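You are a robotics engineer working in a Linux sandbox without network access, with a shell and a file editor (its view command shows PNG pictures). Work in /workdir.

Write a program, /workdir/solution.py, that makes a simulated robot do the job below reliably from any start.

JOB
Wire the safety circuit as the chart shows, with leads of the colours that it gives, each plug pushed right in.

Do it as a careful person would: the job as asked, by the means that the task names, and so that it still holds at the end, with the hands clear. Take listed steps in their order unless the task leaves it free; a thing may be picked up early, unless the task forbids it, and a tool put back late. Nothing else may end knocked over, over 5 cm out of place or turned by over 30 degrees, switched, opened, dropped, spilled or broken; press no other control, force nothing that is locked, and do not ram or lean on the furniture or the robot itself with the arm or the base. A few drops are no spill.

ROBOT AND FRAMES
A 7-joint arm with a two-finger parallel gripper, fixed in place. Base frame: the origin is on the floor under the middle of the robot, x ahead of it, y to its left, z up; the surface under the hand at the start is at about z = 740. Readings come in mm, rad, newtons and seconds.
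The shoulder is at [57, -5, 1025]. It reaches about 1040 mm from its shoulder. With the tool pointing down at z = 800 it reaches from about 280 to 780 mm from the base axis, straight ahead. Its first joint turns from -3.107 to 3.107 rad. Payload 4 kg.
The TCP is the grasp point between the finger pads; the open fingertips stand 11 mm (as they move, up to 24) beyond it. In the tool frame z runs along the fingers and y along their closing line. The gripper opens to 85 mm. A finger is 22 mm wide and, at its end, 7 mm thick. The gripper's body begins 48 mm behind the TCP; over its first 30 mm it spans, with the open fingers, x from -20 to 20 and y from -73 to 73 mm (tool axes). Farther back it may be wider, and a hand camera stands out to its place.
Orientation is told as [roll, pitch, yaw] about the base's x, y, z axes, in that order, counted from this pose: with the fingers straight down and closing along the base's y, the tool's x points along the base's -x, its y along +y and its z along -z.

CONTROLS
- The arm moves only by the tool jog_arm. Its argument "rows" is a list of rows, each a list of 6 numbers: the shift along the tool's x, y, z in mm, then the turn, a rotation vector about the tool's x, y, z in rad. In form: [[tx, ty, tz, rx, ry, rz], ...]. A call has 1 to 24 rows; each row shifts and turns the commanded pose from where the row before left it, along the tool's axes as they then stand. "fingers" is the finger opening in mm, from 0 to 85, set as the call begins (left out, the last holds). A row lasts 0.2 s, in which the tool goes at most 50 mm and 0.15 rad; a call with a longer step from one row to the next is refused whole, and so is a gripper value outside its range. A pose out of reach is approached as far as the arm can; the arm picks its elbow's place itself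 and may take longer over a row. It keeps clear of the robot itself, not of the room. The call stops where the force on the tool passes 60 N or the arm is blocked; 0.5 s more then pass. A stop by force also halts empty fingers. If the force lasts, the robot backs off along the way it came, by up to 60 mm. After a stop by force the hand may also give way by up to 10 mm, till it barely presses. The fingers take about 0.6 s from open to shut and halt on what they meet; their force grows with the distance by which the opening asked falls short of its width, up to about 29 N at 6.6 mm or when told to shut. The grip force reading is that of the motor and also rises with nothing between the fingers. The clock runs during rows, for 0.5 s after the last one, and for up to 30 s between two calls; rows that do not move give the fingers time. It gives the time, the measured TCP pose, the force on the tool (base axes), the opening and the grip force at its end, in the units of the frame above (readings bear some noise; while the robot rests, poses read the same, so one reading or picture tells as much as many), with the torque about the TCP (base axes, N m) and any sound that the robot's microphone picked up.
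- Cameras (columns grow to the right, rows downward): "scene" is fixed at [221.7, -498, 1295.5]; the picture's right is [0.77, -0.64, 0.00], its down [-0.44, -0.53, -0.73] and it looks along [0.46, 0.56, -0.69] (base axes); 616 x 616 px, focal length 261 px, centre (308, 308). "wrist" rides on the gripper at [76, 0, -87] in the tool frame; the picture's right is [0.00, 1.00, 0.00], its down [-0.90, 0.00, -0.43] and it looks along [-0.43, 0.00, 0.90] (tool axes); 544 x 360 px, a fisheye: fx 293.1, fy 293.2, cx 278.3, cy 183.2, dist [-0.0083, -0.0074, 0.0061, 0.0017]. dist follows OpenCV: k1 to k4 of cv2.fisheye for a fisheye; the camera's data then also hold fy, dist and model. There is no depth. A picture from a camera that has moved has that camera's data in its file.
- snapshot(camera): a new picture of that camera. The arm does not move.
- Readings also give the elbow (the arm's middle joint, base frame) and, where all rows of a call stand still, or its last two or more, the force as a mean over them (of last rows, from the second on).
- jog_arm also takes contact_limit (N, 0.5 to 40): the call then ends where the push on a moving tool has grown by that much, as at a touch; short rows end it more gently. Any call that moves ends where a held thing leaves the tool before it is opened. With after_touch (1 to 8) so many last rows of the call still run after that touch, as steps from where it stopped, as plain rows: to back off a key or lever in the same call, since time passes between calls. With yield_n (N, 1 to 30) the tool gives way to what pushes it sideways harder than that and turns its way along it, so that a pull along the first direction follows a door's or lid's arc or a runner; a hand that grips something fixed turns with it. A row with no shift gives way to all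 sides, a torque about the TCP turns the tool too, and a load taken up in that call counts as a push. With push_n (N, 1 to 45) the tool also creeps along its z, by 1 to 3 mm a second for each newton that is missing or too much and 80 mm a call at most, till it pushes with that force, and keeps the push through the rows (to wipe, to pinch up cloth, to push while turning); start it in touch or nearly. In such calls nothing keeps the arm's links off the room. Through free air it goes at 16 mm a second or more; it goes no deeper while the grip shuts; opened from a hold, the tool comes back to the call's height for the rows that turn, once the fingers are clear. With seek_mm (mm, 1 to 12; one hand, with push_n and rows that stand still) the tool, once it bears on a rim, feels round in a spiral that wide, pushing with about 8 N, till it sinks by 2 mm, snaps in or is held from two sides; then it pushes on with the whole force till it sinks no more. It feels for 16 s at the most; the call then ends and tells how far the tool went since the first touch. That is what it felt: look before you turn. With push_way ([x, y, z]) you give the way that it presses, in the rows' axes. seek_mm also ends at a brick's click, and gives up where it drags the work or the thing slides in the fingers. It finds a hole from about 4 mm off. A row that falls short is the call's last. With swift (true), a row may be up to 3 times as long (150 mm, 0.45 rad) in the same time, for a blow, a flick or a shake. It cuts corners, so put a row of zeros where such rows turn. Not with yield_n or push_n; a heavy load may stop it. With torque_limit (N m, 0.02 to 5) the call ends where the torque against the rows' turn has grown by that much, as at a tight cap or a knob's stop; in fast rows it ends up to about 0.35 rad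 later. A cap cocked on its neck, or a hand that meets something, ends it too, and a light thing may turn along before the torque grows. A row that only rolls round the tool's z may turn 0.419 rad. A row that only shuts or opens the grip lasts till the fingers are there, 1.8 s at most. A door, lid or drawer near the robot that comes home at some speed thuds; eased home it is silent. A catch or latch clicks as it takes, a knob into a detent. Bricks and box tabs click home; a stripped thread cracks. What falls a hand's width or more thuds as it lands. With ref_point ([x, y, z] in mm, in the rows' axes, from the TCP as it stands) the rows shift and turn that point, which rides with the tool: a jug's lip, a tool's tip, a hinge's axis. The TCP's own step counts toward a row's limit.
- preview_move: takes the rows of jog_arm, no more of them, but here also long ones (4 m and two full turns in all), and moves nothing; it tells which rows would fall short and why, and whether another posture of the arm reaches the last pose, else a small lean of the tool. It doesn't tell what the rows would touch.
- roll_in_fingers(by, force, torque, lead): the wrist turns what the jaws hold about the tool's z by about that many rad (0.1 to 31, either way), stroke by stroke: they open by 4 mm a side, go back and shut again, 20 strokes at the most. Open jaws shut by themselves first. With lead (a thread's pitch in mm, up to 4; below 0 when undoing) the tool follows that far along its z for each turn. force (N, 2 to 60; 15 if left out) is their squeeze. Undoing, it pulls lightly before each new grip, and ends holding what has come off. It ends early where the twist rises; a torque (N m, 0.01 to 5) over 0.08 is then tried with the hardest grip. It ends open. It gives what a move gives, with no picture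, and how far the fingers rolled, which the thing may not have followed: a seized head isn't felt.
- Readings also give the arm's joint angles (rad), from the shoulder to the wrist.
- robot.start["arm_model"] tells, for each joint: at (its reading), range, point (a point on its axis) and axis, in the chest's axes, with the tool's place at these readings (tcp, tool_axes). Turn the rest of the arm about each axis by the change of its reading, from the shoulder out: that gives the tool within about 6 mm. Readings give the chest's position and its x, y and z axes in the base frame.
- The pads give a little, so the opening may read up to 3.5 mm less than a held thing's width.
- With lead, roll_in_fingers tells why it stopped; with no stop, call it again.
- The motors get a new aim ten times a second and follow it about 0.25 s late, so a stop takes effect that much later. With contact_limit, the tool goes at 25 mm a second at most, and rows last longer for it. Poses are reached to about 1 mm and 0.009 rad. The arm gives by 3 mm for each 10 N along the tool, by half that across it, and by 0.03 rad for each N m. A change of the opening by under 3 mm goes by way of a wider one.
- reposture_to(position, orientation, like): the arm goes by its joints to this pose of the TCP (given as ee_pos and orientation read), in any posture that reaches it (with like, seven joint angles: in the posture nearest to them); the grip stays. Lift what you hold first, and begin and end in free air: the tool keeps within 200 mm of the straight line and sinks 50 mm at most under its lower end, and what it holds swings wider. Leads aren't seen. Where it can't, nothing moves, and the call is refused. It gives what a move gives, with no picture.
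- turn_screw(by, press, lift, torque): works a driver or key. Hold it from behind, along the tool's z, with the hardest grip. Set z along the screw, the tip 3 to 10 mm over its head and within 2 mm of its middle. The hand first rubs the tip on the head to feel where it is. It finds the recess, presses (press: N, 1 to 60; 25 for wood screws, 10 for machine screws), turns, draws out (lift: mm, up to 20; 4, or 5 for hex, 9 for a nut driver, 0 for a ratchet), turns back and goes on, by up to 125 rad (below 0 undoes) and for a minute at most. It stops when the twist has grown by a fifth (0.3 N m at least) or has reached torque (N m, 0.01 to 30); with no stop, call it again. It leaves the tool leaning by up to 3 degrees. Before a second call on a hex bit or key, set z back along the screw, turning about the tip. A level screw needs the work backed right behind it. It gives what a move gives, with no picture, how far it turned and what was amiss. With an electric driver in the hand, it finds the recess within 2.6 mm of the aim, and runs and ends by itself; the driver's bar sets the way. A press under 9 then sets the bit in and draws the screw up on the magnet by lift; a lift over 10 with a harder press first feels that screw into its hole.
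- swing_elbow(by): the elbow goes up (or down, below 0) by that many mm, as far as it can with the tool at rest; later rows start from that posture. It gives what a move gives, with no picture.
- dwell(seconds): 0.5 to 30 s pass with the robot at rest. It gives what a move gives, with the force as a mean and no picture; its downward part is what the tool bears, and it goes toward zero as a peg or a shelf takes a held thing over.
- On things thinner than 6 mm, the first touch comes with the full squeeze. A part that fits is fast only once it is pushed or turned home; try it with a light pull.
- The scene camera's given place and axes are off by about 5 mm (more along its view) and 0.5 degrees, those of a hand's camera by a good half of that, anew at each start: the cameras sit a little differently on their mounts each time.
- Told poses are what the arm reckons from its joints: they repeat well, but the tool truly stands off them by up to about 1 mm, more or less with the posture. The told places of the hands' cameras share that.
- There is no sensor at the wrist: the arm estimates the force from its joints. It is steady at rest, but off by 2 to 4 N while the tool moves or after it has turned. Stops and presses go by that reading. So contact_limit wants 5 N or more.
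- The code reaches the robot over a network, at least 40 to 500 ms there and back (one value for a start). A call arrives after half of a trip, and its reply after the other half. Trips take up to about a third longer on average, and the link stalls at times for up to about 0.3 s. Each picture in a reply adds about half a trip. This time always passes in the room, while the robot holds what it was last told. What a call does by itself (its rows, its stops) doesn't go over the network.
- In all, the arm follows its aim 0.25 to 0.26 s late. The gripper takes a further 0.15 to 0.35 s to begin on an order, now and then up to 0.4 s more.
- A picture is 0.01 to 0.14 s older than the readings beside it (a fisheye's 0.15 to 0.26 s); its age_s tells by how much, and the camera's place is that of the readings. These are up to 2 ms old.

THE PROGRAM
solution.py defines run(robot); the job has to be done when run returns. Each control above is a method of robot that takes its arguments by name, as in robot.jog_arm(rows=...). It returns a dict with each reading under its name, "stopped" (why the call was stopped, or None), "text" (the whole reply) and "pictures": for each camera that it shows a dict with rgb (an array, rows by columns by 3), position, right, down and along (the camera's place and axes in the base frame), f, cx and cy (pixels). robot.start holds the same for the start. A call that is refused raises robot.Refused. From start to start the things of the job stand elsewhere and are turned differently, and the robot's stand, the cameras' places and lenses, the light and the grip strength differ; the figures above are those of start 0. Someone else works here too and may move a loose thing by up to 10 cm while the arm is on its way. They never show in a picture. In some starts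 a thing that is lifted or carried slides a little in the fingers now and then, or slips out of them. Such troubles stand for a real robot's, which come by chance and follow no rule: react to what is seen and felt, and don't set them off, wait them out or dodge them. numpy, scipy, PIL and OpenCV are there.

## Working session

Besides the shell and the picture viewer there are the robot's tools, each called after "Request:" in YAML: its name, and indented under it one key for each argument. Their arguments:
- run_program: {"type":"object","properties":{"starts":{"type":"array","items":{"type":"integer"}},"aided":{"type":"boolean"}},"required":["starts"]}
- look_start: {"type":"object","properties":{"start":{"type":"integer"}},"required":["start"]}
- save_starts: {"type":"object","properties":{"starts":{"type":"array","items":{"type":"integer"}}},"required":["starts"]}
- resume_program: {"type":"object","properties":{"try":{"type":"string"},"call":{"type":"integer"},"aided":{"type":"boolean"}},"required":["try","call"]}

Start 0 reads:
time: 0.0
ee_pos: [499.5, 65.8, 1074.1]
orientation: [0.0, 0.0, 0.002]
ft_force: [0.0, 0.0, 0.0]
moment: [0.0, 0.0, 0.0]
finger_gap: 85.0
gripper_force: 0.0
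joint angles: [-0.492, 0.517, -1.082, 1.356, 0.452, 1.531, 2.594]
elbow: [235.1, -104.1, 1394.2]
chest position: [0.0, -0.0, 1024.7]
chest axes: [[1.0, 0.0004, 0.0], [-0.0004, 1.0, 0.0], [0.0, 0.0, 1.0]]
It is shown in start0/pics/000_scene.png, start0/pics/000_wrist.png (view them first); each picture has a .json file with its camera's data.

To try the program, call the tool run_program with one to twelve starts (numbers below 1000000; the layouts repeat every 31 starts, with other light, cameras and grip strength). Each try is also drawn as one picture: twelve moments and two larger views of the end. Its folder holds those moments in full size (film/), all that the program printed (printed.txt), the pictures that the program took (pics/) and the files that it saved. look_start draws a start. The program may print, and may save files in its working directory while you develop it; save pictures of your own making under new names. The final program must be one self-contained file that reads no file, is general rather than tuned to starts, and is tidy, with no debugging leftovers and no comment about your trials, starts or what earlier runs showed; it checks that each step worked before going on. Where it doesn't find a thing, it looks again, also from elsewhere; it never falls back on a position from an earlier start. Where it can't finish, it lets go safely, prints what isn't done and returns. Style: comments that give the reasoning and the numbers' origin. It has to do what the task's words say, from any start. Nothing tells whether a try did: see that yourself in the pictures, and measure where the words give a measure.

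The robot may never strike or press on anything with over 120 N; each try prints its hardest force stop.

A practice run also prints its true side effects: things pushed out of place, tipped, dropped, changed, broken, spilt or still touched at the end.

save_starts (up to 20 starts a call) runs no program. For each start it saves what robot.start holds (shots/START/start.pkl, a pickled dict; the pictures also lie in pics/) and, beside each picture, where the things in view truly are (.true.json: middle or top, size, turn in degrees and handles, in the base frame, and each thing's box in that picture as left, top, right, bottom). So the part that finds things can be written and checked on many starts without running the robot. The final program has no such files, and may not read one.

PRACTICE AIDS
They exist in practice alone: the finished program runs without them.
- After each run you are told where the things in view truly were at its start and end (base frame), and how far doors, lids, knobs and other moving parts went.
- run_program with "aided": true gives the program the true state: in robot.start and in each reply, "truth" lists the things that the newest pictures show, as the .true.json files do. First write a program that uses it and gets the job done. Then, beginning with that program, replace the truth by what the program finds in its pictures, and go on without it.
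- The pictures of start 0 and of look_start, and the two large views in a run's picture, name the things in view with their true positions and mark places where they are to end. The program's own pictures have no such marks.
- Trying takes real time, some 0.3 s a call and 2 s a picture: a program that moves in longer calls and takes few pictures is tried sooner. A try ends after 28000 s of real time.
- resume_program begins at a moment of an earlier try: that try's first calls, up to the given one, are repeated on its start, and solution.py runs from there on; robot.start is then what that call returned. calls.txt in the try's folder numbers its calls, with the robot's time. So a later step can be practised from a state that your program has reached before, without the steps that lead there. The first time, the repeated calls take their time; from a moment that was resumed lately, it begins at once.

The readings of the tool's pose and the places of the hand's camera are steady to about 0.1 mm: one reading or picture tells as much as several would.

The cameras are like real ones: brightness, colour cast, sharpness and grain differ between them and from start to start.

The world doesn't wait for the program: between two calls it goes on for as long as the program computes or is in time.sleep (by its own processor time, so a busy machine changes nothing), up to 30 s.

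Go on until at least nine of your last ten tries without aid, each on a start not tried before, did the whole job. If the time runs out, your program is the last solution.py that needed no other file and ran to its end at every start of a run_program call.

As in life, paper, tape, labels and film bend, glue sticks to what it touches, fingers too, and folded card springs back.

```bash
cd /workdir; ls -laR . | head -50; cat start0/pics/*.json; nproc; free -g; python -V
```

```text
.:
total 16
drwxr-xr-x  4 agent agent 4096 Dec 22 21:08 .
drwxr-xr-x 22 root  root  4096 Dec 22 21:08 ..
drwxr-xr-x  2 agent agent 4096 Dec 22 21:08 pics
drwxr-xr-x  3 agent agent 4096 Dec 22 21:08 start0

./pics:
total 8
drwxr-xr-x 2 agent agent 4096 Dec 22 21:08 .
drwxr-xr-x 4 agent agent 4096 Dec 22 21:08 ..

./start0:
total 12
drwxr-xr-x 3 agent agent 4096 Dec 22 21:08 .
drwxr-xr-x 4 agent agent 4096 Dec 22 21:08 ..
drwxr-xr-x 2 agent agent 4096 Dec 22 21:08 pics

./start0/pics:
total 804
drwxr-xr-x 2 agent agent   4096 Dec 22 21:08 .
drwxr-xr-x 3 agent agent   4096 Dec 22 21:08 ..
-rw-r--r-- 1 agent agent    197 Jan  1  1970 000_scene.json
-rw-r--r-- 1 agent agent 531954 Jan  1  1970 000_scene.png
-rw-r--r-- 1 agent agent    271 Jan  1  1970 000_wrist.json
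-rw-r--r-- 1 agent agent 274265 Jan  1  1970 000_wrist.png
{"position": [221.7, -498.0, 1295.5], "right": [0.7714, -0.6363, 0.0], "down": [-0.4382, -0.5312, -0.7251], "along": [0.4614, 0.5594, -0.6886], "f": 261.2, "cx": 308.0, "cy": 308.0, "age_s": 0.103}{"position": [423.3, 66.5, 1161.0], "right": [-0.0016, 1.0, -0.0009], "down": [0.9019, 0.0019, 0.4318], "along": [0.4318, -0.0001, -0.9019], "f": 293.1, "cx": 278.3, "cy": 183.2, "fy": 293.2, "dist": [-0.0083, -0.0074, 0.0061, 0.0017], "model": "fisheye", "age_s": 0.222}2
               total        used        free      shared  buff/cache   available
Mem:               3           0           3           0           0           3
Swap:              0           0           0
Python 3.13.15
```

View /workdir/start0/pics/000_scene.png

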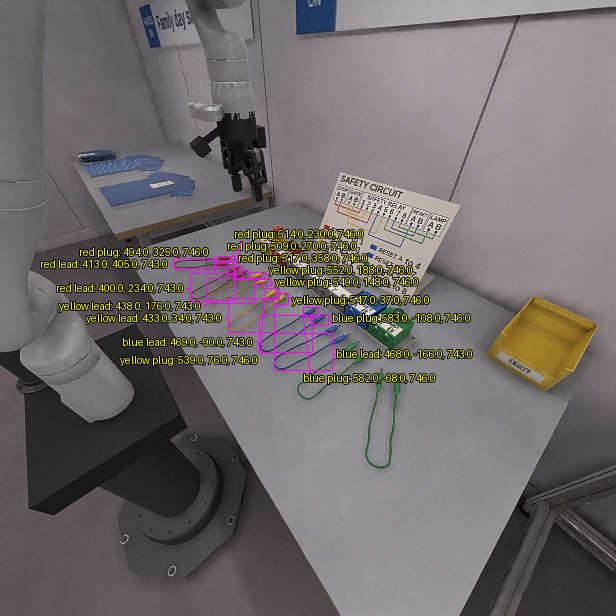

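View /workdir/start0/pics/000_wrist.png

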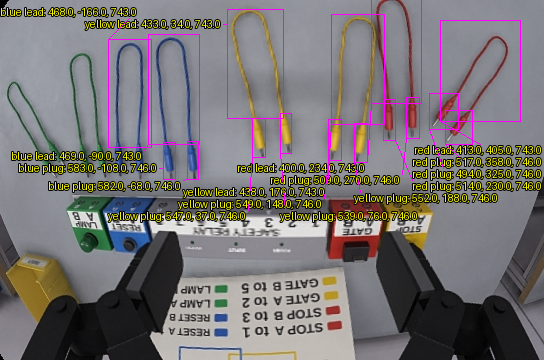

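Request:
save_starts:
  starts: [0,1,2,3,4,5,6,7,8,9,10,11,12,13,14,15]

```text
shots/0: start.pkl, pics/000_scene.true.json, pics/000_wrist.true.json
shots/1: start.pkl, pics/000_scene.true.json, pics/000_wrist.true.json
shots/2: start.pkl, pics/000_scene.true.json, pics/000_wrist.true.json
shots/3: start.pkl, pics/000_scene.true.json, pics/000_wrist.true.json
shots/4: start.pkl, pics/000_scene.true.json, pics/000_wrist.true.json
shots/5: start.pkl, pics/000_scene.true.json, pics/000_wrist.true.json
shots/6: start.pkl, pics/000_scene.true.json, pics/000_wrist.true.json
shots/7: start.pkl, pics/000_scene.true.json, pics/000_wrist.true.json
shots/8: start.pkl, pics/000_scene.true.json, pics/000_wrist.true.json
shots/9: start.pkl, pics/000_scene.true.json, pics/000_wrist.true.json
shots/10: start.pkl, pics/000_scene.true.json, pics/000_wrist.true.json
shots/11: start.pkl, pics/000_scene.true.json, pics/000_wrist.true.json
shots/12: start.pkl, pics/000_scene.true.json, pics/000_wrist.true.json
shots/13: start.pkl, pics/000_scene.true.json, pics/000_wrist.true.json
shots/14: start.pkl, pics/000_scene.true.json, pics/000_wrist.true.json
shots/15: start.pkl, pics/000_scene.true.json, pics/000_wrist.true.json
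```

```bash
cd /workdir; ls -R shots/0; cat shots/0/pics/*.true.json; python -c "
import pickle
d=pickle.load(open('shots/0/start.pkl','rb'))
for k,v in d.items():
    if k!='pictures': print(k,':',v)
print({k:list(v) for k,v in d['pictures'].items()})
"; pip list 2>/dev/null
```

```text
shots/0:
pics
start.pkl

shots/0/pics:
000_scene.json
000_scene.png
000_scene.true.json
000_wrist.json
000_wrist.png
000_wrist.true.json
{"time_s": 0.0, "things": [{"name": "red lead", "centre": [413.0, 405.0, 743.0], "corners": [[350.0, 429.0, 742.0], [469.0, 342.0, 746.0], [492.0, 375.0, 746.0], [368.0, 455.0, 742.0]], "top_z": 747.0, "box": [174, 258, 217, 268]}, {"name": "red plug", "centre": [517.0, 358.0, 746.0], "size": [13.0, 13.0, 59.0], "yaw": -124.0, "tilt": 90, "foot_top_z": [740.0, 753.0], "box": [217, 256, 234, 260]}, {"name": "red plug", "centre": [494.0, 325.0, 746.0], "size": [13.0, 13.0, 59.0], "yaw": -124.0, "tilt": 90, "foot_top_z": [740.0, 753.0], "box": [215, 262, 232, 266]}, {"name": "red lead", "centre": [400.0, 234.0, 743.0], "corners": [[333.0, 241.0, 742.0], [338.0, 210.0, 742.0], [484.0, 226.0, 746.0], [479.0, 265.0, 746.0]], "top_z": 747.0, "box": [190, 273, 235, 300]}, {"name": "red plug", "centre": [509.0, 270.0, 746.0], "size": [13.0, 13.0, 59.0], "yaw": -82.0, "tilt": 90, "foot_top_z": [740.0, 753.0], "box": [227, 266, 242, 274]}, {"name": "red plug", "centre": [514.0, 230.0, 746.0], "size": [13.0, 13.0, 59.0], "yaw": -82.0, "tilt": 90, "foot_top_z": [740.0, 753.0], "box": [234, 270, 249, 279]}, {"name": "yellow lead", "centre": [438.0, 176.0, 743.0], "corners": [[371.0, 164.0, 742.0], [519.0, 150.0, 746.0], [522.0, 190.0, 746.0], [375.0, 197.0, 742.0]], "top_z": 747.0, "box": [207, 278, 254, 303]}, {"name": "yellow plug", "centre": [552.0, 188.0, 746.0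], "size": [13.0, 13.0, 59.0], "yaw": -94.0, "tilt": 90, "foot_top_z": [740.0, 753.0], "box": [249, 272, 265, 279]}, {"name": "yellow plug", "centre": [549.0, 148.0, 746.0], "size": [13.0, 13.0, 59.0], "yaw": -94.0, "tilt": 90, "foot_top_z": [740.0, 753.0], "box": [254, 278, 271, 285]}, {"name": "yellow lead", "centre": [433.0, 34.0, 743.0], "corners": [[366.0, 38.0, 742.0], [371.0, 6.0, 742.0], [517.0, 31.0, 746.0], [509.0, 70.0, 746.0]], "top_z": 747.0, "box": [228, 298, 274, 332]}, {"name": "yellow plug", "centre": [539.0, 76.0, 746.0], "size": [13.0, 13.0, 59.0], "yaw": -79.0, "tilt": 90, "foot_top_z": [740.0, 753.0], "box": [264, 288, 279, 299]}, {"name": "yellow plug", "centre": [547.0, 37.0, 746.0], "size": [13.0, 13.0, 59.0], "yaw": -79.0, "tilt": 90, "foot_top_z": [740.0, 753.0], "box": [274, 293, 288, 304]}, {"name": "blue lead", "centre": [469.0, -90.0, 743.0], "corners": [[399.0, -76.0, 742.0], [398.0, -106.0, 742.0], [552.0, -108.0, 746.0], [552.0, -68.0, 746.0]], "top_z": 747.0, "box": [259, 315, 312, 352]}, {"name": "blue plug", "centre": [582.0, -68.0, 746.0], "size": [13.0, 13.0, 59.0], "yaw": -89.0, "tilt": 90, "foot_top_z": [740.0, 753.0], "box": [303, 307, 318, 317]}, {"name": "blue plug", "centre": [583.0, -108.0, 746.0], "size": [13.0, 13.0, 59.0], "yaw": -89.0, "tilt": 90, "foot_top_z": [740.0, 753.0], "box": [311, 314, 328, 325]}, {"name": "blue lead", "centre": [468.0, -166.0, 743.0], "corners": [[395.0, -172.0, 742.0], [547.0, -197.0, 746.0], [552.0, -158.0, 746.0], [401.0, -143.0, 742.0]], "top_z": 747.0, "box": [274, 333, 332, 370]}]}{"time_s": 0.0, "things": [{"name": "red lead", "centre": [413.0, 405.0, 743.0], "corners": [[350.0, 429.0, 742.0], [469.0, 342.0, 746.0], [492.0, 375.0, 746.0], [368.0, 455.0, 742.0]], "top_z": 747.0, "box": [440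, 20, 520, 121]}, {"name": "red plug", "centre": [517.0, 358.0, 746.0], "size": [13.0, 13.0, 59.0], "yaw": -124.0, "tilt": 90, "foot_top_z": [740.0, 753.0], "box": [445, 110, 472, 144]}, {"name": "red plug", "centre": [494.0, 325.0, 746.0], "size": [13.0, 13.0, 59.0], "yaw": -124.0, "tilt": 90, "foot_top_z": [740.0, 753.0], "box": [429, 93, 458, 129]}, {"name": "red lead", "centre": [400.0, 234.0, 743.0], "corners": [[333.0, 241.0, 742.0], [338.0, 210.0, 742.0], [484.0, 226.0, 746.0], [479.0, 265.0, 746.0]], "top_z": 747.0, "box": [371, -6, 421, 103]}, {"name": "red plug", "centre": [509.0, 270.0, 746.0], "size": [13.0, 13.0, 59.0], "yaw": -82.0, "tilt": 90, "foot_top_z": [740.0, 753.0], "box": [406, 97, 419, 138]}, {"name": "red plug", "centre": [514.0, 230.0, 746.0], "size": [13.0, 13.0, 59.0], "yaw": -82.0, "tilt": 90, "foot_top_z": [740.0, 753.0], "box": [383, 99, 395, 140]}, {"name": "yellow lead", "centre": [438.0, 176.0, 743.0], "corners": [[371.0, 164.0, 742.0], [519.0, 150.0, 746.0], [522.0, 190.0, 746.0], [375.0, 197.0, 742.0]], "top_z": 747.0, "box": [331, 14, 384, 124]}, {"name": "yellow plug", "centre": [552.0, 188.0, 746.0], "size": [13.0, 13.0, 59.0], "yaw": -94.0, "tilt": 90, "foot_top_z": [740.0, 753.0], "box": [354, 123, 367, 162]}, {"name": "yellow plug", "centre": [549.0, 148.0, 746.0], "size": [13.0, 13.0, 59.0], "yaw": -94.0, "tilt": 90, "foot_top_z": [740.0, 753.0], "box": [328, 119, 341, 160]}, {"name": "yellow lead", "centre": [433.0, 34.0, 743.0], "corners": [[366.0, 38.0, 742.0], [371.0, 6.0, 742.0], [517.0, 31.0, 746.0], [509.0, 70.0, 746.0]], "top_z": 747.0, "box": [227, 9, 283, 118]}, {"name": "yellow plug", "centre": [539.0, 76.0, 746.0], "size": [13.0, 13.0, 59.0], "yaw": -79.0, "tilt": 90, "foot_top_z": [740.0, 753.0], "box": [280, 113, 291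, 153]}, {"name": "yellow plug", "centre": [547.0, 37.0, 746.0], "size": [13.0, 13.0, 59.0], "yaw": -79.0, "tilt": 90, "foot_top_z": [740.0, 753.0], "box": [252, 118, 265, 157]}, {"name": "blue lead", "centre": [469.0, -90.0, 743.0], "corners": [[399.0, -76.0, 742.0], [398.0, -106.0, 742.0], [552.0, -108.0, 746.0], [552.0, -68.0, 746.0]], "top_z": 747.0, "box": [148, 34, 199, 144]}, {"name": "blue plug", "centre": [582.0, -68.0, 746.0], "size": [13.0, 13.0, 59.0], "yaw": -89.0, "tilt": 90, "foot_top_z": [740.0, 753.0], "box": [187, 141, 198, 179]}, {"name": "blue plug", "centre": [583.0, -108.0, 746.0], "size": [13.0, 13.0, 59.0], "yaw": -89.0, "tilt": 90, "foot_top_z": [740.0, 753.0], "box": [163, 142, 175, 179]}, {"name": "blue lead", "centre": [468.0, -166.0, 743.0], "corners": [[395.0, -172.0, 742.0], [547.0, -197.0, 746.0], [552.0, -158.0, 746.0], [401.0, -143.0, 742.0]], "top_z": 747.0, "box": [108, 39, 151, 147]}]}stopped : None
text : time: 0.0
ee_pos: [499.5, 65.8, 1074.1]
orientation: [0.0, 0.0, 0.002]
ft_force: [0.0, 0.0, 0.0]
moment: [0.0, 0.0, 0.0]
finger_gap: 85.0
gripper_force: 0.0
joint angles: [-0.492, 0.517, -1.082, 1.356, 0.452, 1.531, 2.594]
elbow: [235.1, -104.1, 1394.2]
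chest position: [0.0, -0.0, 1024.7]
chest axes: [[1.0, 0.0004, 0.0], [-0.0004, 1.0, 0.0], [0.0, 0.0, 1.0]]
time : 0.0
ee_pos : [499.5, 65.8, 1074.1]
orientation : [0.0, 0.0, 0.002]
ft_force : [0.0, 0.0, 0.0]
moment : [0.0, 0.0, 0.0]
finger_gap : 85.0
gripper_force : 0.0
joint angles : [-0.492, 0.517, -1.082, 1.356, 0.452, 1.531, 2.594]
elbow : [235.1, -104.1, 1394.2]
chest position : [0.0, -0.0, 1024.7]
chest axes : [[1.0, 0.0004, 0.0], [-0.0004, 1.0, 0.0], [0.0, 0.0, 1.0]]
arm_model : {'at': [-0.49288, 0.51609, -1.08245, 1.35577, 0.45169, 1.52978, 2.59338], 'range': [[-3.05433, 3.05433], [-2.19911, 2.19911], [-3.05433, 3.05433], [0.03491, 2.53073], [-3.05433, 3.05433], [-2.04204, 2.04204], [-3.05433, 3.05433]], 'point': [[60.0, 0.0, -128.4], [57.5, -4.7, 0.0], [145.9, -59.5, 183.0], [234.5, -103.6, 368.7], [409.2, 10.0, 363.1], [499.4, 65.5, 358.8], [499.4, 65.6, 191.3]], 'axis': [[0.0, 0.0, 1.0], [0.4731, 0.881, 0.0], [-0.4348, 0.2335, -0.8697], [-0.4547, 0.7767, 0.4358], [-0.8522, -0.5217, 0.0406], [-0.5221, 0.8529, -0.0004], [-0.0006, 0.0001, 1.0]], 'slides': [False, False, False, False, False, False, False], 'tcp': [499.5, 65.6, 49.3], 'tool_axes': [[-1.0, -0.0012, -0.0006], [-0.0012, 1.0, -0.0001], [0.0006, -0.0001, -1.0]]}
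{'scene': ['position', 'right', 'down', 'along', 'f', 'cx', 'cy', 'age_s', 'rgb'], 'wrist': ['position', 'right', 'down', 'along', 'f', 'cx', 'cy', 'fy', 'dist', 'model', 'age_s', 'rgb']}
```

View /workdir/shots/0/pics/000_scene.png

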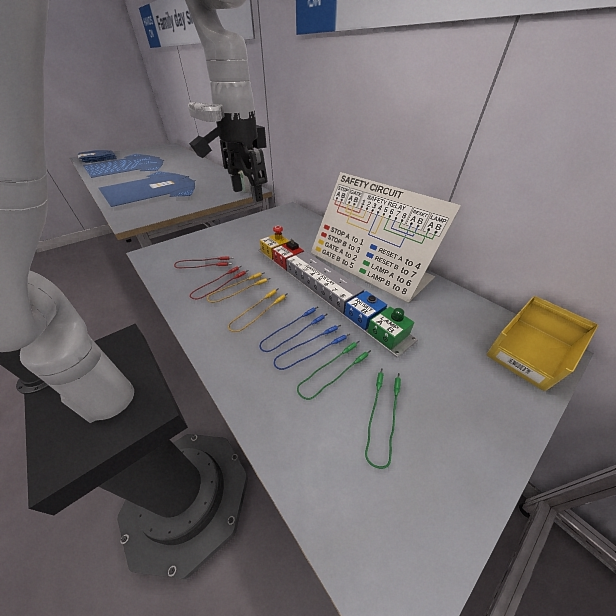

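```bash
cd /workdir; mkdir -p v; python -c "
from PIL import Image
im=Image.open('shots/0/pics/000_scene.png').crop((160,150,480,470)).resize((1280,1280),Image.LANCZOS); im.save('v/a.png')
W=Image.new('RGB',(616*3,616*2))
for i in range(6):
    W.paste(Image.open(f'shots/{i+1}/pics/000_scene.png'),(616*(i%3),616*(i//3)))
W.save('v/b.png')
W=Image.new('RGB',(544*3,360*4))
for i in range(12):
    W.paste(Image.open(f'shots/{i}/pics/000_wrist.png'),(544*(i%3),360*(i//3)))
W.save('v/c.png')
"
```

```text
(no output)
```

View /workdir/v/a.png

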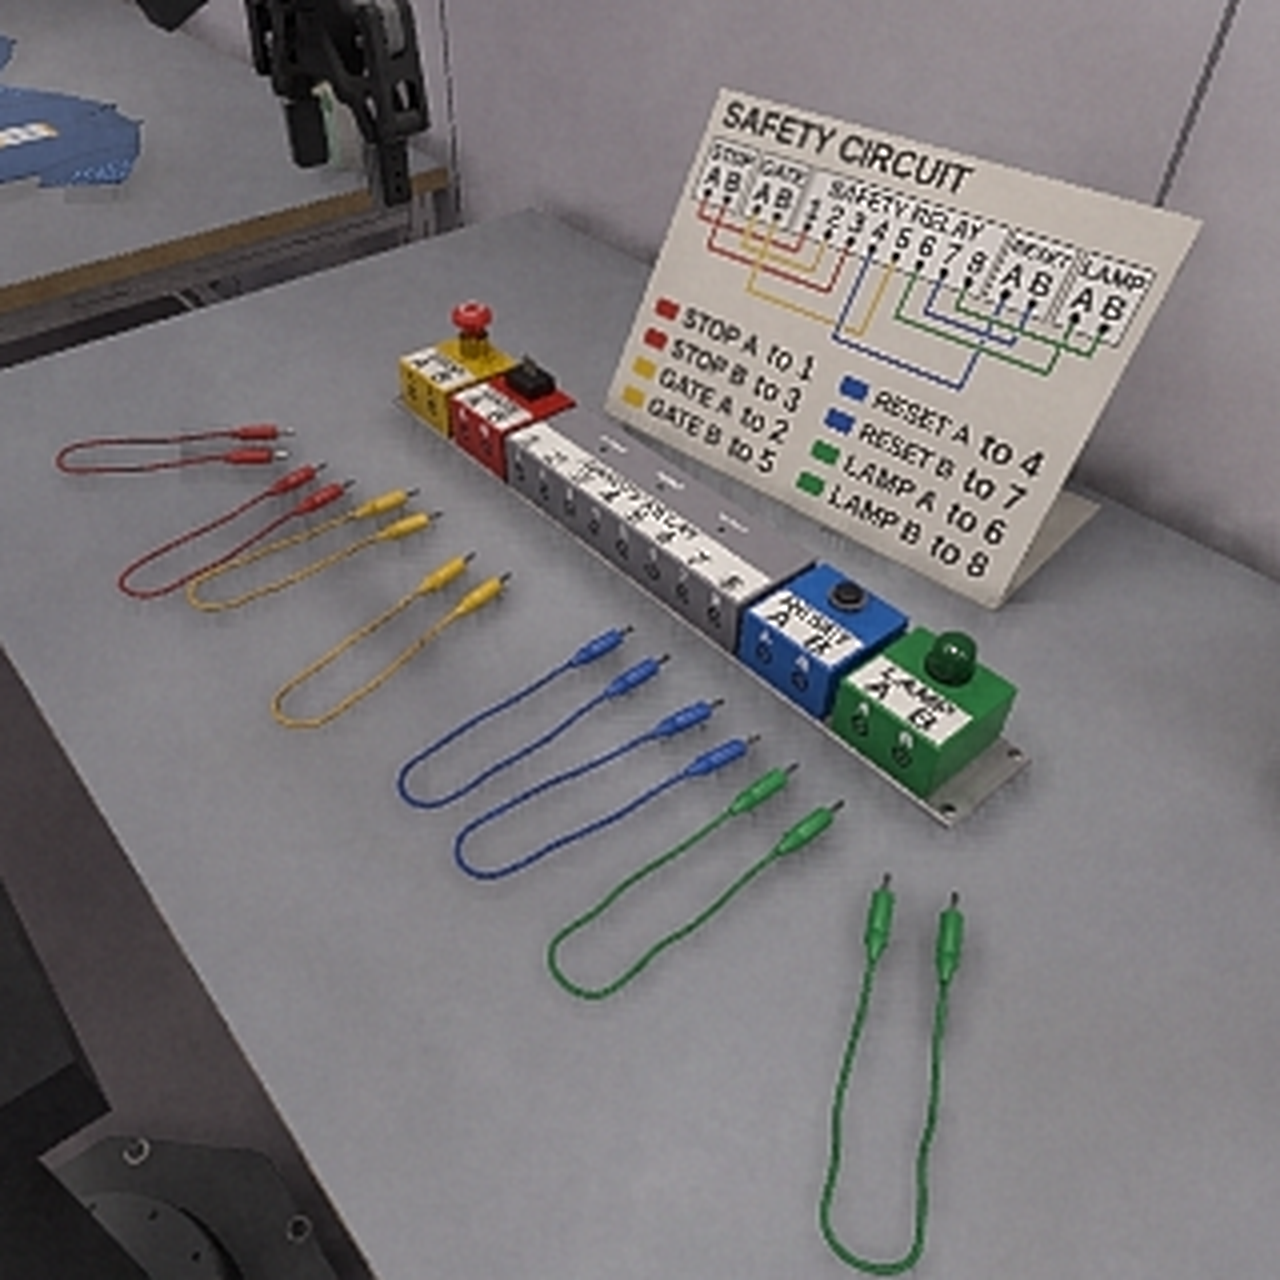

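View /workdir/v/b.png

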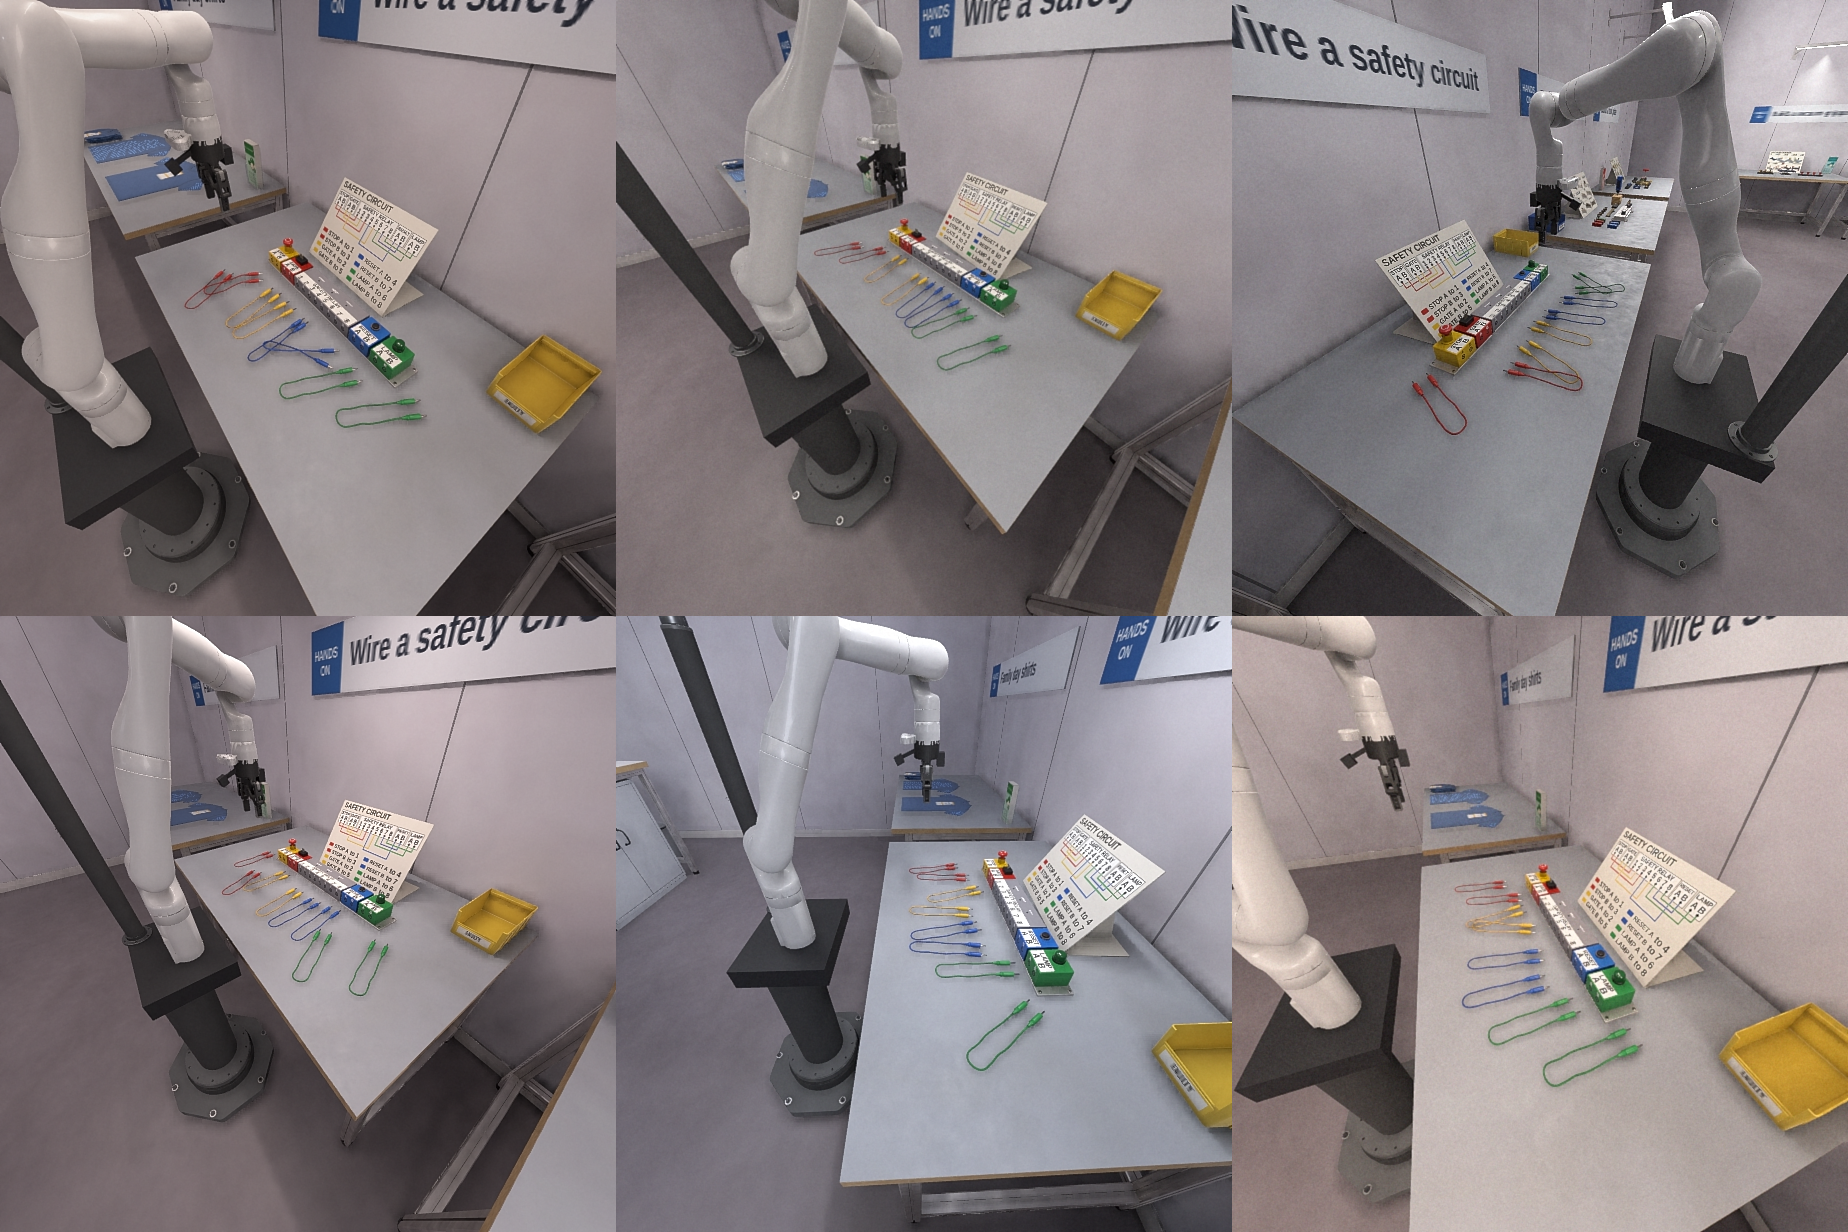

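View /workdir/v/c.png

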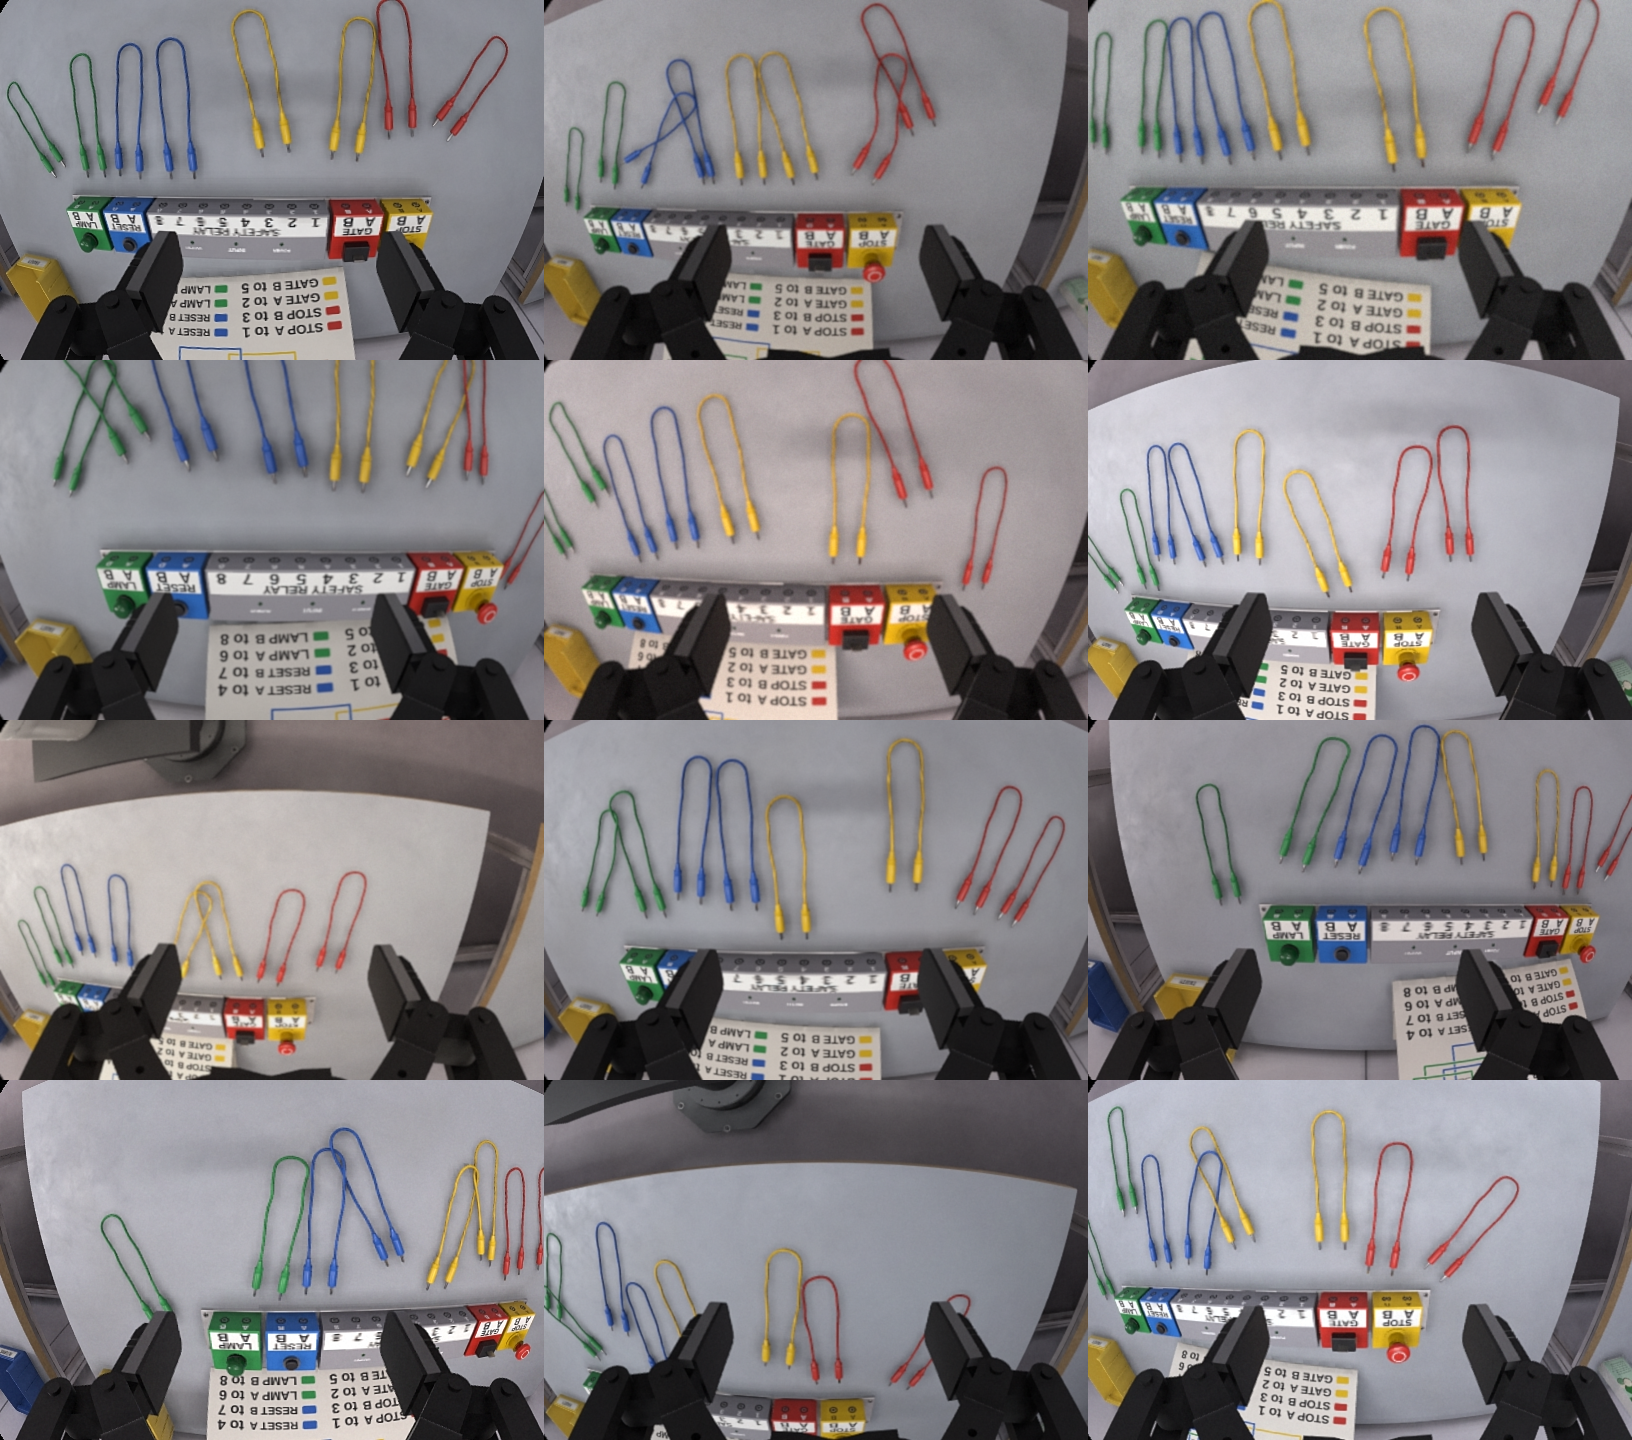

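```bash
cd /workdir; python -c "
import json,pickle,numpy as np
for i in range(16):
    d=pickle.load(open(f'shots/{i}/start.pkl','rb'))
    w=d['pictures']['wrist']; s=d['pictures']['scene']
    print(i,d['ee_pos'],d['orientation'],d['chest position'],d['chest axes'][0],'| w',np.round(np.array(w['position'])-d['ee_pos'],1),w['along'],w['f'],w['rgb'].shape,'| s',s['position'],s['f'],s['rgb'].shape)
    print('   ',d['joint angles'])
names={}
for i in range(16):
  for c in ('scene','wrist'):
    t=json.load(open(f'shots/{i}/pics/000_{c}.true.json'))
    for x in t['things']: names.setdefault(x['name'],(i,x))
for k,v in names.items(): print(k,v)
"
```

```text
0 [499.5, 65.8, 1074.1] [0.0, 0.0, 0.002] [0.0, -0.0, 1024.7] [1.0, 0.0004, 0.0] | w [-76.2   0.7  86.9] [ 4.318e-01 -1.000e-04 -9.019e-01] 293.1 (360, 544, 3) | s [ 221.7 -498.  1295.5] 261.2 (616, 616, 3)
    [-0.492, 0.517, -1.082, 1.356, 0.452, 1.531, 2.594]
1 [457.6, 239.3, 1094.8] [-0.002, 0.0, 0.0] [0.0, 0.0, 1024.8] [1.0, 0.0004, 0.0] | w [-77.5  -0.1  87. ] [ 0.4306 -0.0023 -0.9026] 293.1 (360, 544, 3) | s [ 221.5 -497.9 1455.5] 309.8 (616, 616, 3)
    [0.321, 0.389, -0.347, 1.239, 0.131, 1.534, 2.492]
2 [487.3, 196.4, 1023.2] [0.0, 0.0, 0.0] [0.0, 0.1, 1024.9] [1.0, 0.0, 0.0] | w [-75.3   0.5  87. ] [ 0.4302 -0.0023 -0.9028] 293.1 (360, 544, 3) | s [  51.7 -498.  1295.6] 247.1 (616, 616, 3)
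    [0.014, 0.489, -0.67, 1.401, 0.304, 1.354, 2.45]
3 [534.6, -98.1, 1029.2] [0.0, 0.0, 0.002] [-0.1, 0.2, 1024.8] [1.0, 0.0004, 0.0] | w [-75.5   0.7  87. ] [ 4.299e-01  5.000e-04 -9.028e-01] 293.1 (360, 544, 3) | s [ 221.3  647.3 1296.1] 270.9 (616, 616, 3)
    [0.22, 0.483, 0.696, 1.372, -0.309, 1.395, -2.669]
4 [420.3, 187.4, 1044.2] [0.0, 0.0, 0.0] [0.0, -0.0, 1024.8] [1.0, 0.0004, 0.0] | w [-76.    0.7  87.2] [ 4.315e-01  3.000e-04 -9.022e-01] 293.1 (360, 544, 3) | s [  51.6 -647.8 1295.7] 249.6 (616, 616, 3)
    [0.002, 0.305, -0.639, 1.566, 0.187, 1.33, 2.478]
5 [448.7, 307.4, 1067.0] [0.0, -0.002, 0.0] [-0.1, 0.2, 1024.9] [1.0, 0.0004, 0.0] | w [-76.1   0.9  87.1] [ 4.328e-01  7.000e-04 -9.015e-01] 293.1 (360, 544, 3) | s [ 400.1 -647.2 1295.8] 277.4 (616, 616, 3)
    [0.562, 0.456, -0.176, 1.206, 0.079, 1.484, 2.414]
6 [281.4, 353.0, 1110.2] [0.0, 0.0, 0.0] [0.1, -0.1, 1024.8] [1.0, 0.0, 0.0] | w [-75.6  -0.1  87.2] [ 0.4296  0.0017 -0.9031] 293.1 (360, 544, 3) | s [ 400.9 -497.4 1295.7] 262.0 (616, 616, 3)
    [1.028, 0.246, 0.028, 1.367, -0.007, 1.529, 2.142]
7 [449.8, 94.4, 1045.1] [0.0, 0.0, 0.002] [-0.3, 0.0, 1024.7] [1.0, 0.0004, 0.0] | w [-75.7   0.3  87.1] [ 4.306e-01 -2.000e-04 -9.026e-01] 293.1 (360, 544, 3) | s [  52.5  497.9 1295.7] 264.0 (616, 616, 3)
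    [-0.567, 0.483, -1.229, 1.569, 0.459, 1.415, 2.445]
8 [457.1, -50.0, 1104.6] [0.0, 0.0, 0.001] [0.0, 0.0, 1024.7] [1.0, 0.0004, 0.0] | w [-76.1  -1.6  87. ] [ 4.304e-01  6.000e-04 -9.026e-01] 293.1 (360, 544, 3) | s [  50.7 -498.1 1455.1] 266.6 (616, 616, 3)
    [0.248, 0.213, 0.487, 1.449, -0.099, 1.504, -2.904]
9 [447.9, -103.8, 1053.8] [-0.002, 0.0, -0.002] [0.0, 0.0, 1024.7] [1.0, 0.0, 0.0] | w [-76.3  -0.5  86.8] [ 0.4301 -0.0017 -0.9028] 293.1 (360, 544, 3) | s [  52.6  499.  1455.9] 237.1 (616, 616, 3)
    [0.286, 0.258, 0.719, 1.59, -0.171, 1.358, -2.691]
10 [321.1, 339.6, 1006.5] [0.002, 0.0, 0.0] [-0.0, 0.1, 1024.7] [1.0, 0.0004, 0.0] | w [-77.   -0.9  87. ] [ 0.4309  0.0014 -0.9024] 293.1 (360, 544, 3) | s [  52.  -647.4 1296.6] 268.2 (616, 616, 3)
    [0.904, 0.321, -0.012, 1.6, 0.003, 1.218, 2.227]
11 [513.4, 170.0, 1092.1] [0.002, -0.002, 0.0] [0.0, 0.1, 1024.7] [1.0, 0.0004, 0.0] | w [-76.2  -1.   86.8] [ 0.43    0.0018 -0.9029] 293.1 (360, 544, 3) | s [  52.2 -648.3 1455.8] 290.8 (616, 616, 3)
    [-0.042, 0.503, -0.719, 1.166, 0.323, 1.581, 2.534]
12 [484.0, -180.5, 1058.7] [-0.001, -0.002, 0.0] [-0.2, 0.1, 1024.8] [1.0, 0.0004, 0.0] | w [-77.4   0.   86.8] [ 4.322e-01 -5.000e-04 -9.017e-01] 293.1 (360, 544, 3) | s [ 221.2  498.4 1455.1] 268.1 (616, 616, 3)
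    [0.084, 0.417, 0.761, 1.386, -0.286, 1.449, -2.473]
13 [363.2, 280.9, 1076.6] [0.0, 0.0, 0.003] [0.0, 0.1, 1024.7] [1.0, 0.0, 0.0] | w [-75.5   0.4  86.9] [ 4.313e-01 -2.000e-04 -9.022e-01] 293.1 (360, 544, 3) | s [ 222.1 -498.1 1455.9] 235.6 (616, 616, 3)
    [0.644, 0.251, -0.133, 1.471, 0.033, 1.421, 2.367]
14 [438.2, -139.3, 1055.5] [0.0, -0.002, 0.002] [0.2, 0.3, 1024.6] [1.0, 0.0004, 0.0] | w [-75.7  -1.   87. ] [ 4.313e-01  6.000e-04 -9.022e-01] 293.1 (360, 544, 3) | s [ 221.3  497.9 1455.4] 247.9 (616, 616, 3)
    [0.009, 0.237, 0.471, 1.576, -0.112, 1.354, -2.665]
15 [468.9, 275.2, 1041.5] [0.001, -0.004, 0.0] [0.0, -0.1, 1024.7] [1.0, 0.0004, 0.0] | w [-77.2  -1.4  86.7] [ 0.4333  0.0015 -0.9012] 293.1 (360, 544, 3) | s [  51.1  647.5 1295.7] 239.8 (616, 616, 3)
    [0.407, 0.468, -0.304, 1.286, 0.138, 1.403, 2.44]
red lead (0, {'name': 'red lead', 'centre': [413.0, 405.0, 743.0], 'corners': [[350.0, 429.0, 742.0], [469.0, 342.0, 746.0], [492.0, 375.0, 746.0], [368.0, 455.0, 742.0]], 'top_z': 747.0, 'box': [174, 258, 217, 268]})
red plug (0, {'name': 'red plug', 'centre': [517.0, 358.0, 746.0], 'size': [13.0, 13.0, 59.0], 'yaw': -124.0, 'tilt': 90, 'foot_top_z': [740.0, 753.0], 'box': [217, 256, 234, 260]})
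yellow lead (0, {'name': 'yellow lead', 'centre': [438.0, 176.0, 743.0], 'corners': [[371.0, 164.0, 742.0], [519.0, 150.0, 746.0], [522.0, 190.0, 746.0], [375.0, 197.0, 742.0]], 'top_z': 747.0, 'box': [207, 278, 254, 303]})
yellow plug (0, {'name': 'yellow plug', 'centre': [552.0, 188.0, 746.0], 'size': [13.0, 13.0, 59.0], 'yaw': -94.0, 'tilt': 90, 'foot_top_z': [740.0, 753.0], 'box': [249, 272, 265, 279]})
blue lead (0, {'name': 'blue lead', 'centre': [469.0, -90.0, 743.0], 'corners': [[399.0, -76.0, 742.0], [398.0, -106.0, 742.0], [552.0, -108.0, 746.0], [552.0, -68.0, 746.0]], 'top_z': 747.0, 'box': [259, 315, 312, 352]})
blue plug (0, {'name': 'blue plug', 'centre': [582.0, -68.0, 746.0], 'size': [13.0, 13.0, 59.0], 'yaw': -89.0, 'tilt': 90, 'foot_top_z': [740.0, 753.0], 'box': [303, 307, 318, 317]})
```

```bash
cd /workdir; cat > base.py <<'EOF'
import numpy as np, pickle, json, time
from scipy.spatial.transform import Rotation as Rot
R0=np.diag([-1.,1,-1])
def rot(roll=0,pitch=0,yaw=0): return Rot.from_euler('xyz',[roll,pitch,yaw]).as_matrix()@R0
class Arm:
    def __init__(s,robot):
        s.r=robot; s.last=robot.start; s.sync(); s.n=0
    def sync(s):
        s.p=np.array(s.last['ee_pos'],float); s.R=rot(*s.last['orientation'])
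    def go(s,p,R=None,step=45,turn=0.14,still=0,**kw):
        p=np.array(p,float); R=s.R if R is None else R
        rv=Rot.from_matrix(s.R.T@R).as_rotvec()
        n=max(1,int(np.ceil(max(np.linalg.norm(p-s.p)/step,np.linalg.norm(rv)/turn))))
        rows=[];Rc=s.R
        for i in range(n):
            rows.append([*map(float,Rc.T@(p-s.p)/n),*map(float,rv/n)]); Rc=Rc@Rot.from_rotvec(rv/n).as_matrix()
        rows+=[[0.]*6]*still
        for i in range(0,len(rows),24):
            t=time.time()
            s.last=s.r.jog_arm(rows=rows[i:i+24],**kw)
            l=s.last
            print('go',np.round(p,1),kw,'->',l['ee_pos'],l['orientation'],'F',l['ft_force'],l['moment'],'gap',l['finger_gap'],l['gripper_force'],'t',l['time'],l['stopped'],list(l.get('pictures',{})),'real %.1f'%(time.time()-t))
            if l['stopped']: s.sync(); return l
        s.p=p;s.R=R
        return s.last
    def snap(s,name,cam='wrist'):
        t=time.time()
        r=s.r.snapshot(camera=cam); pickle.dump(r,open(f'{name}.pkl','wb')); print('snap',name,r['time'],'real %.1f'%(time.time()-t)); return r
EOF
cat base.py > solution.py; cat >> solution.py <<'EOF'
def run(robot):
    a=Arm(robot)
    r=a.go([600,0,900],rot(),fingers=85); print(r['text']); print(r.keys())
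    r=a.snap('a1'); print(r['text']); print(json.dumps(r.get('truth')))
    a.go([620,0,800],rot(),fingers=30)
    r=a.snap('a2'); print(json.dumps(r.get('truth')))
    a.go([640,0,900],rot(0,-0.6,0),fingers=85)
    r=a.snap('a3'); print(json.dumps(r.get('truth')))
    a.go([620,180,820],rot(),fingers=85)
    r=a.snap('a4'); print(json.dumps(r.get('truth')))
    a.go([540,37,820],rot(0,0,np.radians(11)),fingers=30)
    r=a.snap('a5'); print(json.dumps(r.get('truth')))
    a.go([540,35.6,770],rot(0,0,np.radians(11)),fingers=30)
    r=a.snap('a6')
    a.snap('s6','scene')
    r=a.go([540,35.6,745],contact_limit=6,step=2); print(r['text'])
    a.go(a.p+[0,0,2])
    r=a.go(a.p,fingers=0,still=2); print(r['text'])
    r=a.snap('a7');print(json.dumps(r.get('truth')))
    a.go([600,37,790],rot())
    r=a.snap('a8');print(json.dumps(r.get('truth')))
    a.snap('s8','scene')
EOF
```

```text
(no output)
```

Request:
run_program:
  starts: [0]
  aided: true

```text
start 0: the program crashed; ended at 2 s after 2 calls; force stops 0; side effects: none; picture: runs/002_start0/film.png
truly, at the start (base frame, mm): red lead middle [413.0, 405.0, 743.0]; red plug middle [517.0, 358.0, 746.0], turned -124.0 degrees; red plug middle [494.0, 325.0, 746.0], turned -124.0 degrees; red lead middle [400.0, 234.0, 743.0]; red plug middle [509.0, 270.0, 746.0], turned -82.0 degrees; red plug middle [514.0, 230.0, 746.0], turned -82.0 degrees; yellow lead middle [438.0, 176.0, 743.0]; yellow plug middle [552.0, 188.0, 746.0], turned -94.0 degrees; yellow plug middle [549.0, 148.0, 746.0], turned -94.0 degrees; yellow lead middle [433.0, 34.0, 743.0]; yellow plug middle [539.0, 76.0, 746.0], turned -79.0 degrees; yellow plug middle [547.0, 37.0, 746.0], turned -79.0 degrees; blue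 lead middle [469.0, -90.0, 743.0]; blue plug middle [582.0, -68.0, 746.0], turned -89.0 degrees; blue plug middle [583.0, -108.0, 746.0], turned -89.0 degrees; blue lead middle [468.0, -166.0, 743.0]
truly, at the end (base frame, mm): red lead middle [413.0, 405.0, 743.0]; red plug middle [517.0, 358.0, 746.0], turned -124.0 degrees; red plug middle [494.0, 325.0, 746.0], turned -124.0 degrees; red lead middle [400.0, 234.0, 743.0]; red plug middle [509.0, 270.0, 746.0], turned -82.0 degrees; red plug middle [514.0, 230.0, 746.0], turned -82.0 degrees; yellow lead middle [438.0, 176.0, 743.0]; yellow plug middle [552.0, 188.0, 746.0], turned -94.0 degrees; yellow plug middle [549.0, 148.0, 746.0], turned -94.0 degrees; yellow lead middle [433.0, 34.0, 743.0]; yellow plug middle [539.0, 76.0, 746.0], turned -79.0 degrees; yellow plug middle [547.0, 37.0, 746.0], turned -79.0 degrees; blue lead middle [469.0, -90.0, 743.0]; blue plug middle [582.0, -68.0, 746.0], turned -89.0 degrees; blue plug middle [583.0, -108.0, 746.0], turned -89.0 degrees; blue lead middle [468.0, -166.0, 743.0]
go [600.   0. 900.] {'fingers': 85} -> [600.4, -0.0, 900.3] [0.002, 0.002, 0.002] F [-1.8, 0.2, 0.4] [-0.02, -0.24, -0.07] gap 85.0 0.1 t 1.6 None [] real 1.5
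time: 1.6
ee_pos: [600.4, -0.0, 900.3]
orientation: [0.002, 0.002, 0.002]
ft_force: [-1.8, 0.2, 0.4]
moment: [-0.02, -0.24, -0.07]
finger_gap: 85.0
gripper_force: 0.1
joint angles: [-0.457, 0.855, -0.906, 1.354, 0.674, 1.253, 2.658]
elbow: [339.0, -145.8, 1304.9]
joints allow a turn about the tool's z of: [6.283, -0.524]
chest position: [0.0, -0.0, 1024.7]
chest axes: [[1.0, 0.0, 0.0], [0.0, 1.0, 0.0], [0.0, 0.0, 1.0]]
dict_keys(['stopped', 'text', 'time', 'ee_pos', 'orientation', 'ft_force', 'moment', 'finger_gap', 'gripper_force', 'joint angles', 'elbow', "joints allow a turn about the tool's z of", 'chest position', 'chest axes', 'truth', 'pictures'])
Traceback (most recent call last):
  File "solution.py", line 32, in run
    r=a.snap('a1'); print(r['text']); print(json.dumps(r.get('truth')))
  File "solution.py", line 28, in snap
    r=s.r.snapshot(camera=cam); pickle.dump(r,open(f'{name}.pkl','wb')); print('snap',name,r['time'],'real %.1f'%(time.time()-t)); return r
                                                                                           ~^^^^^^^^
KeyError: 'time'
```

```bash
cd /workdir; sed -i "s/name,r\['time'\],/name,/" base.py solution.py; ls -R runs
```

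```text
runs:
002_start0

runs/002_start0:
a1.pkl
calls.txt
film
film.png
pics
printed.txt
solution.py

runs/002_start0/film:
00_0s.png
01_0s.png
02_0s.png
03_0s.png
04_0s.png
05_0s.png
06_2s.png
07_2s.png
08_2s.png
09_2s.png
10_2s.png
11_2s.png

runs/002_start0/pics:
000_scene.json
000_scene.png
000_wrist.json
000_wrist.png
002_wrist.json
002_wrist.png
```

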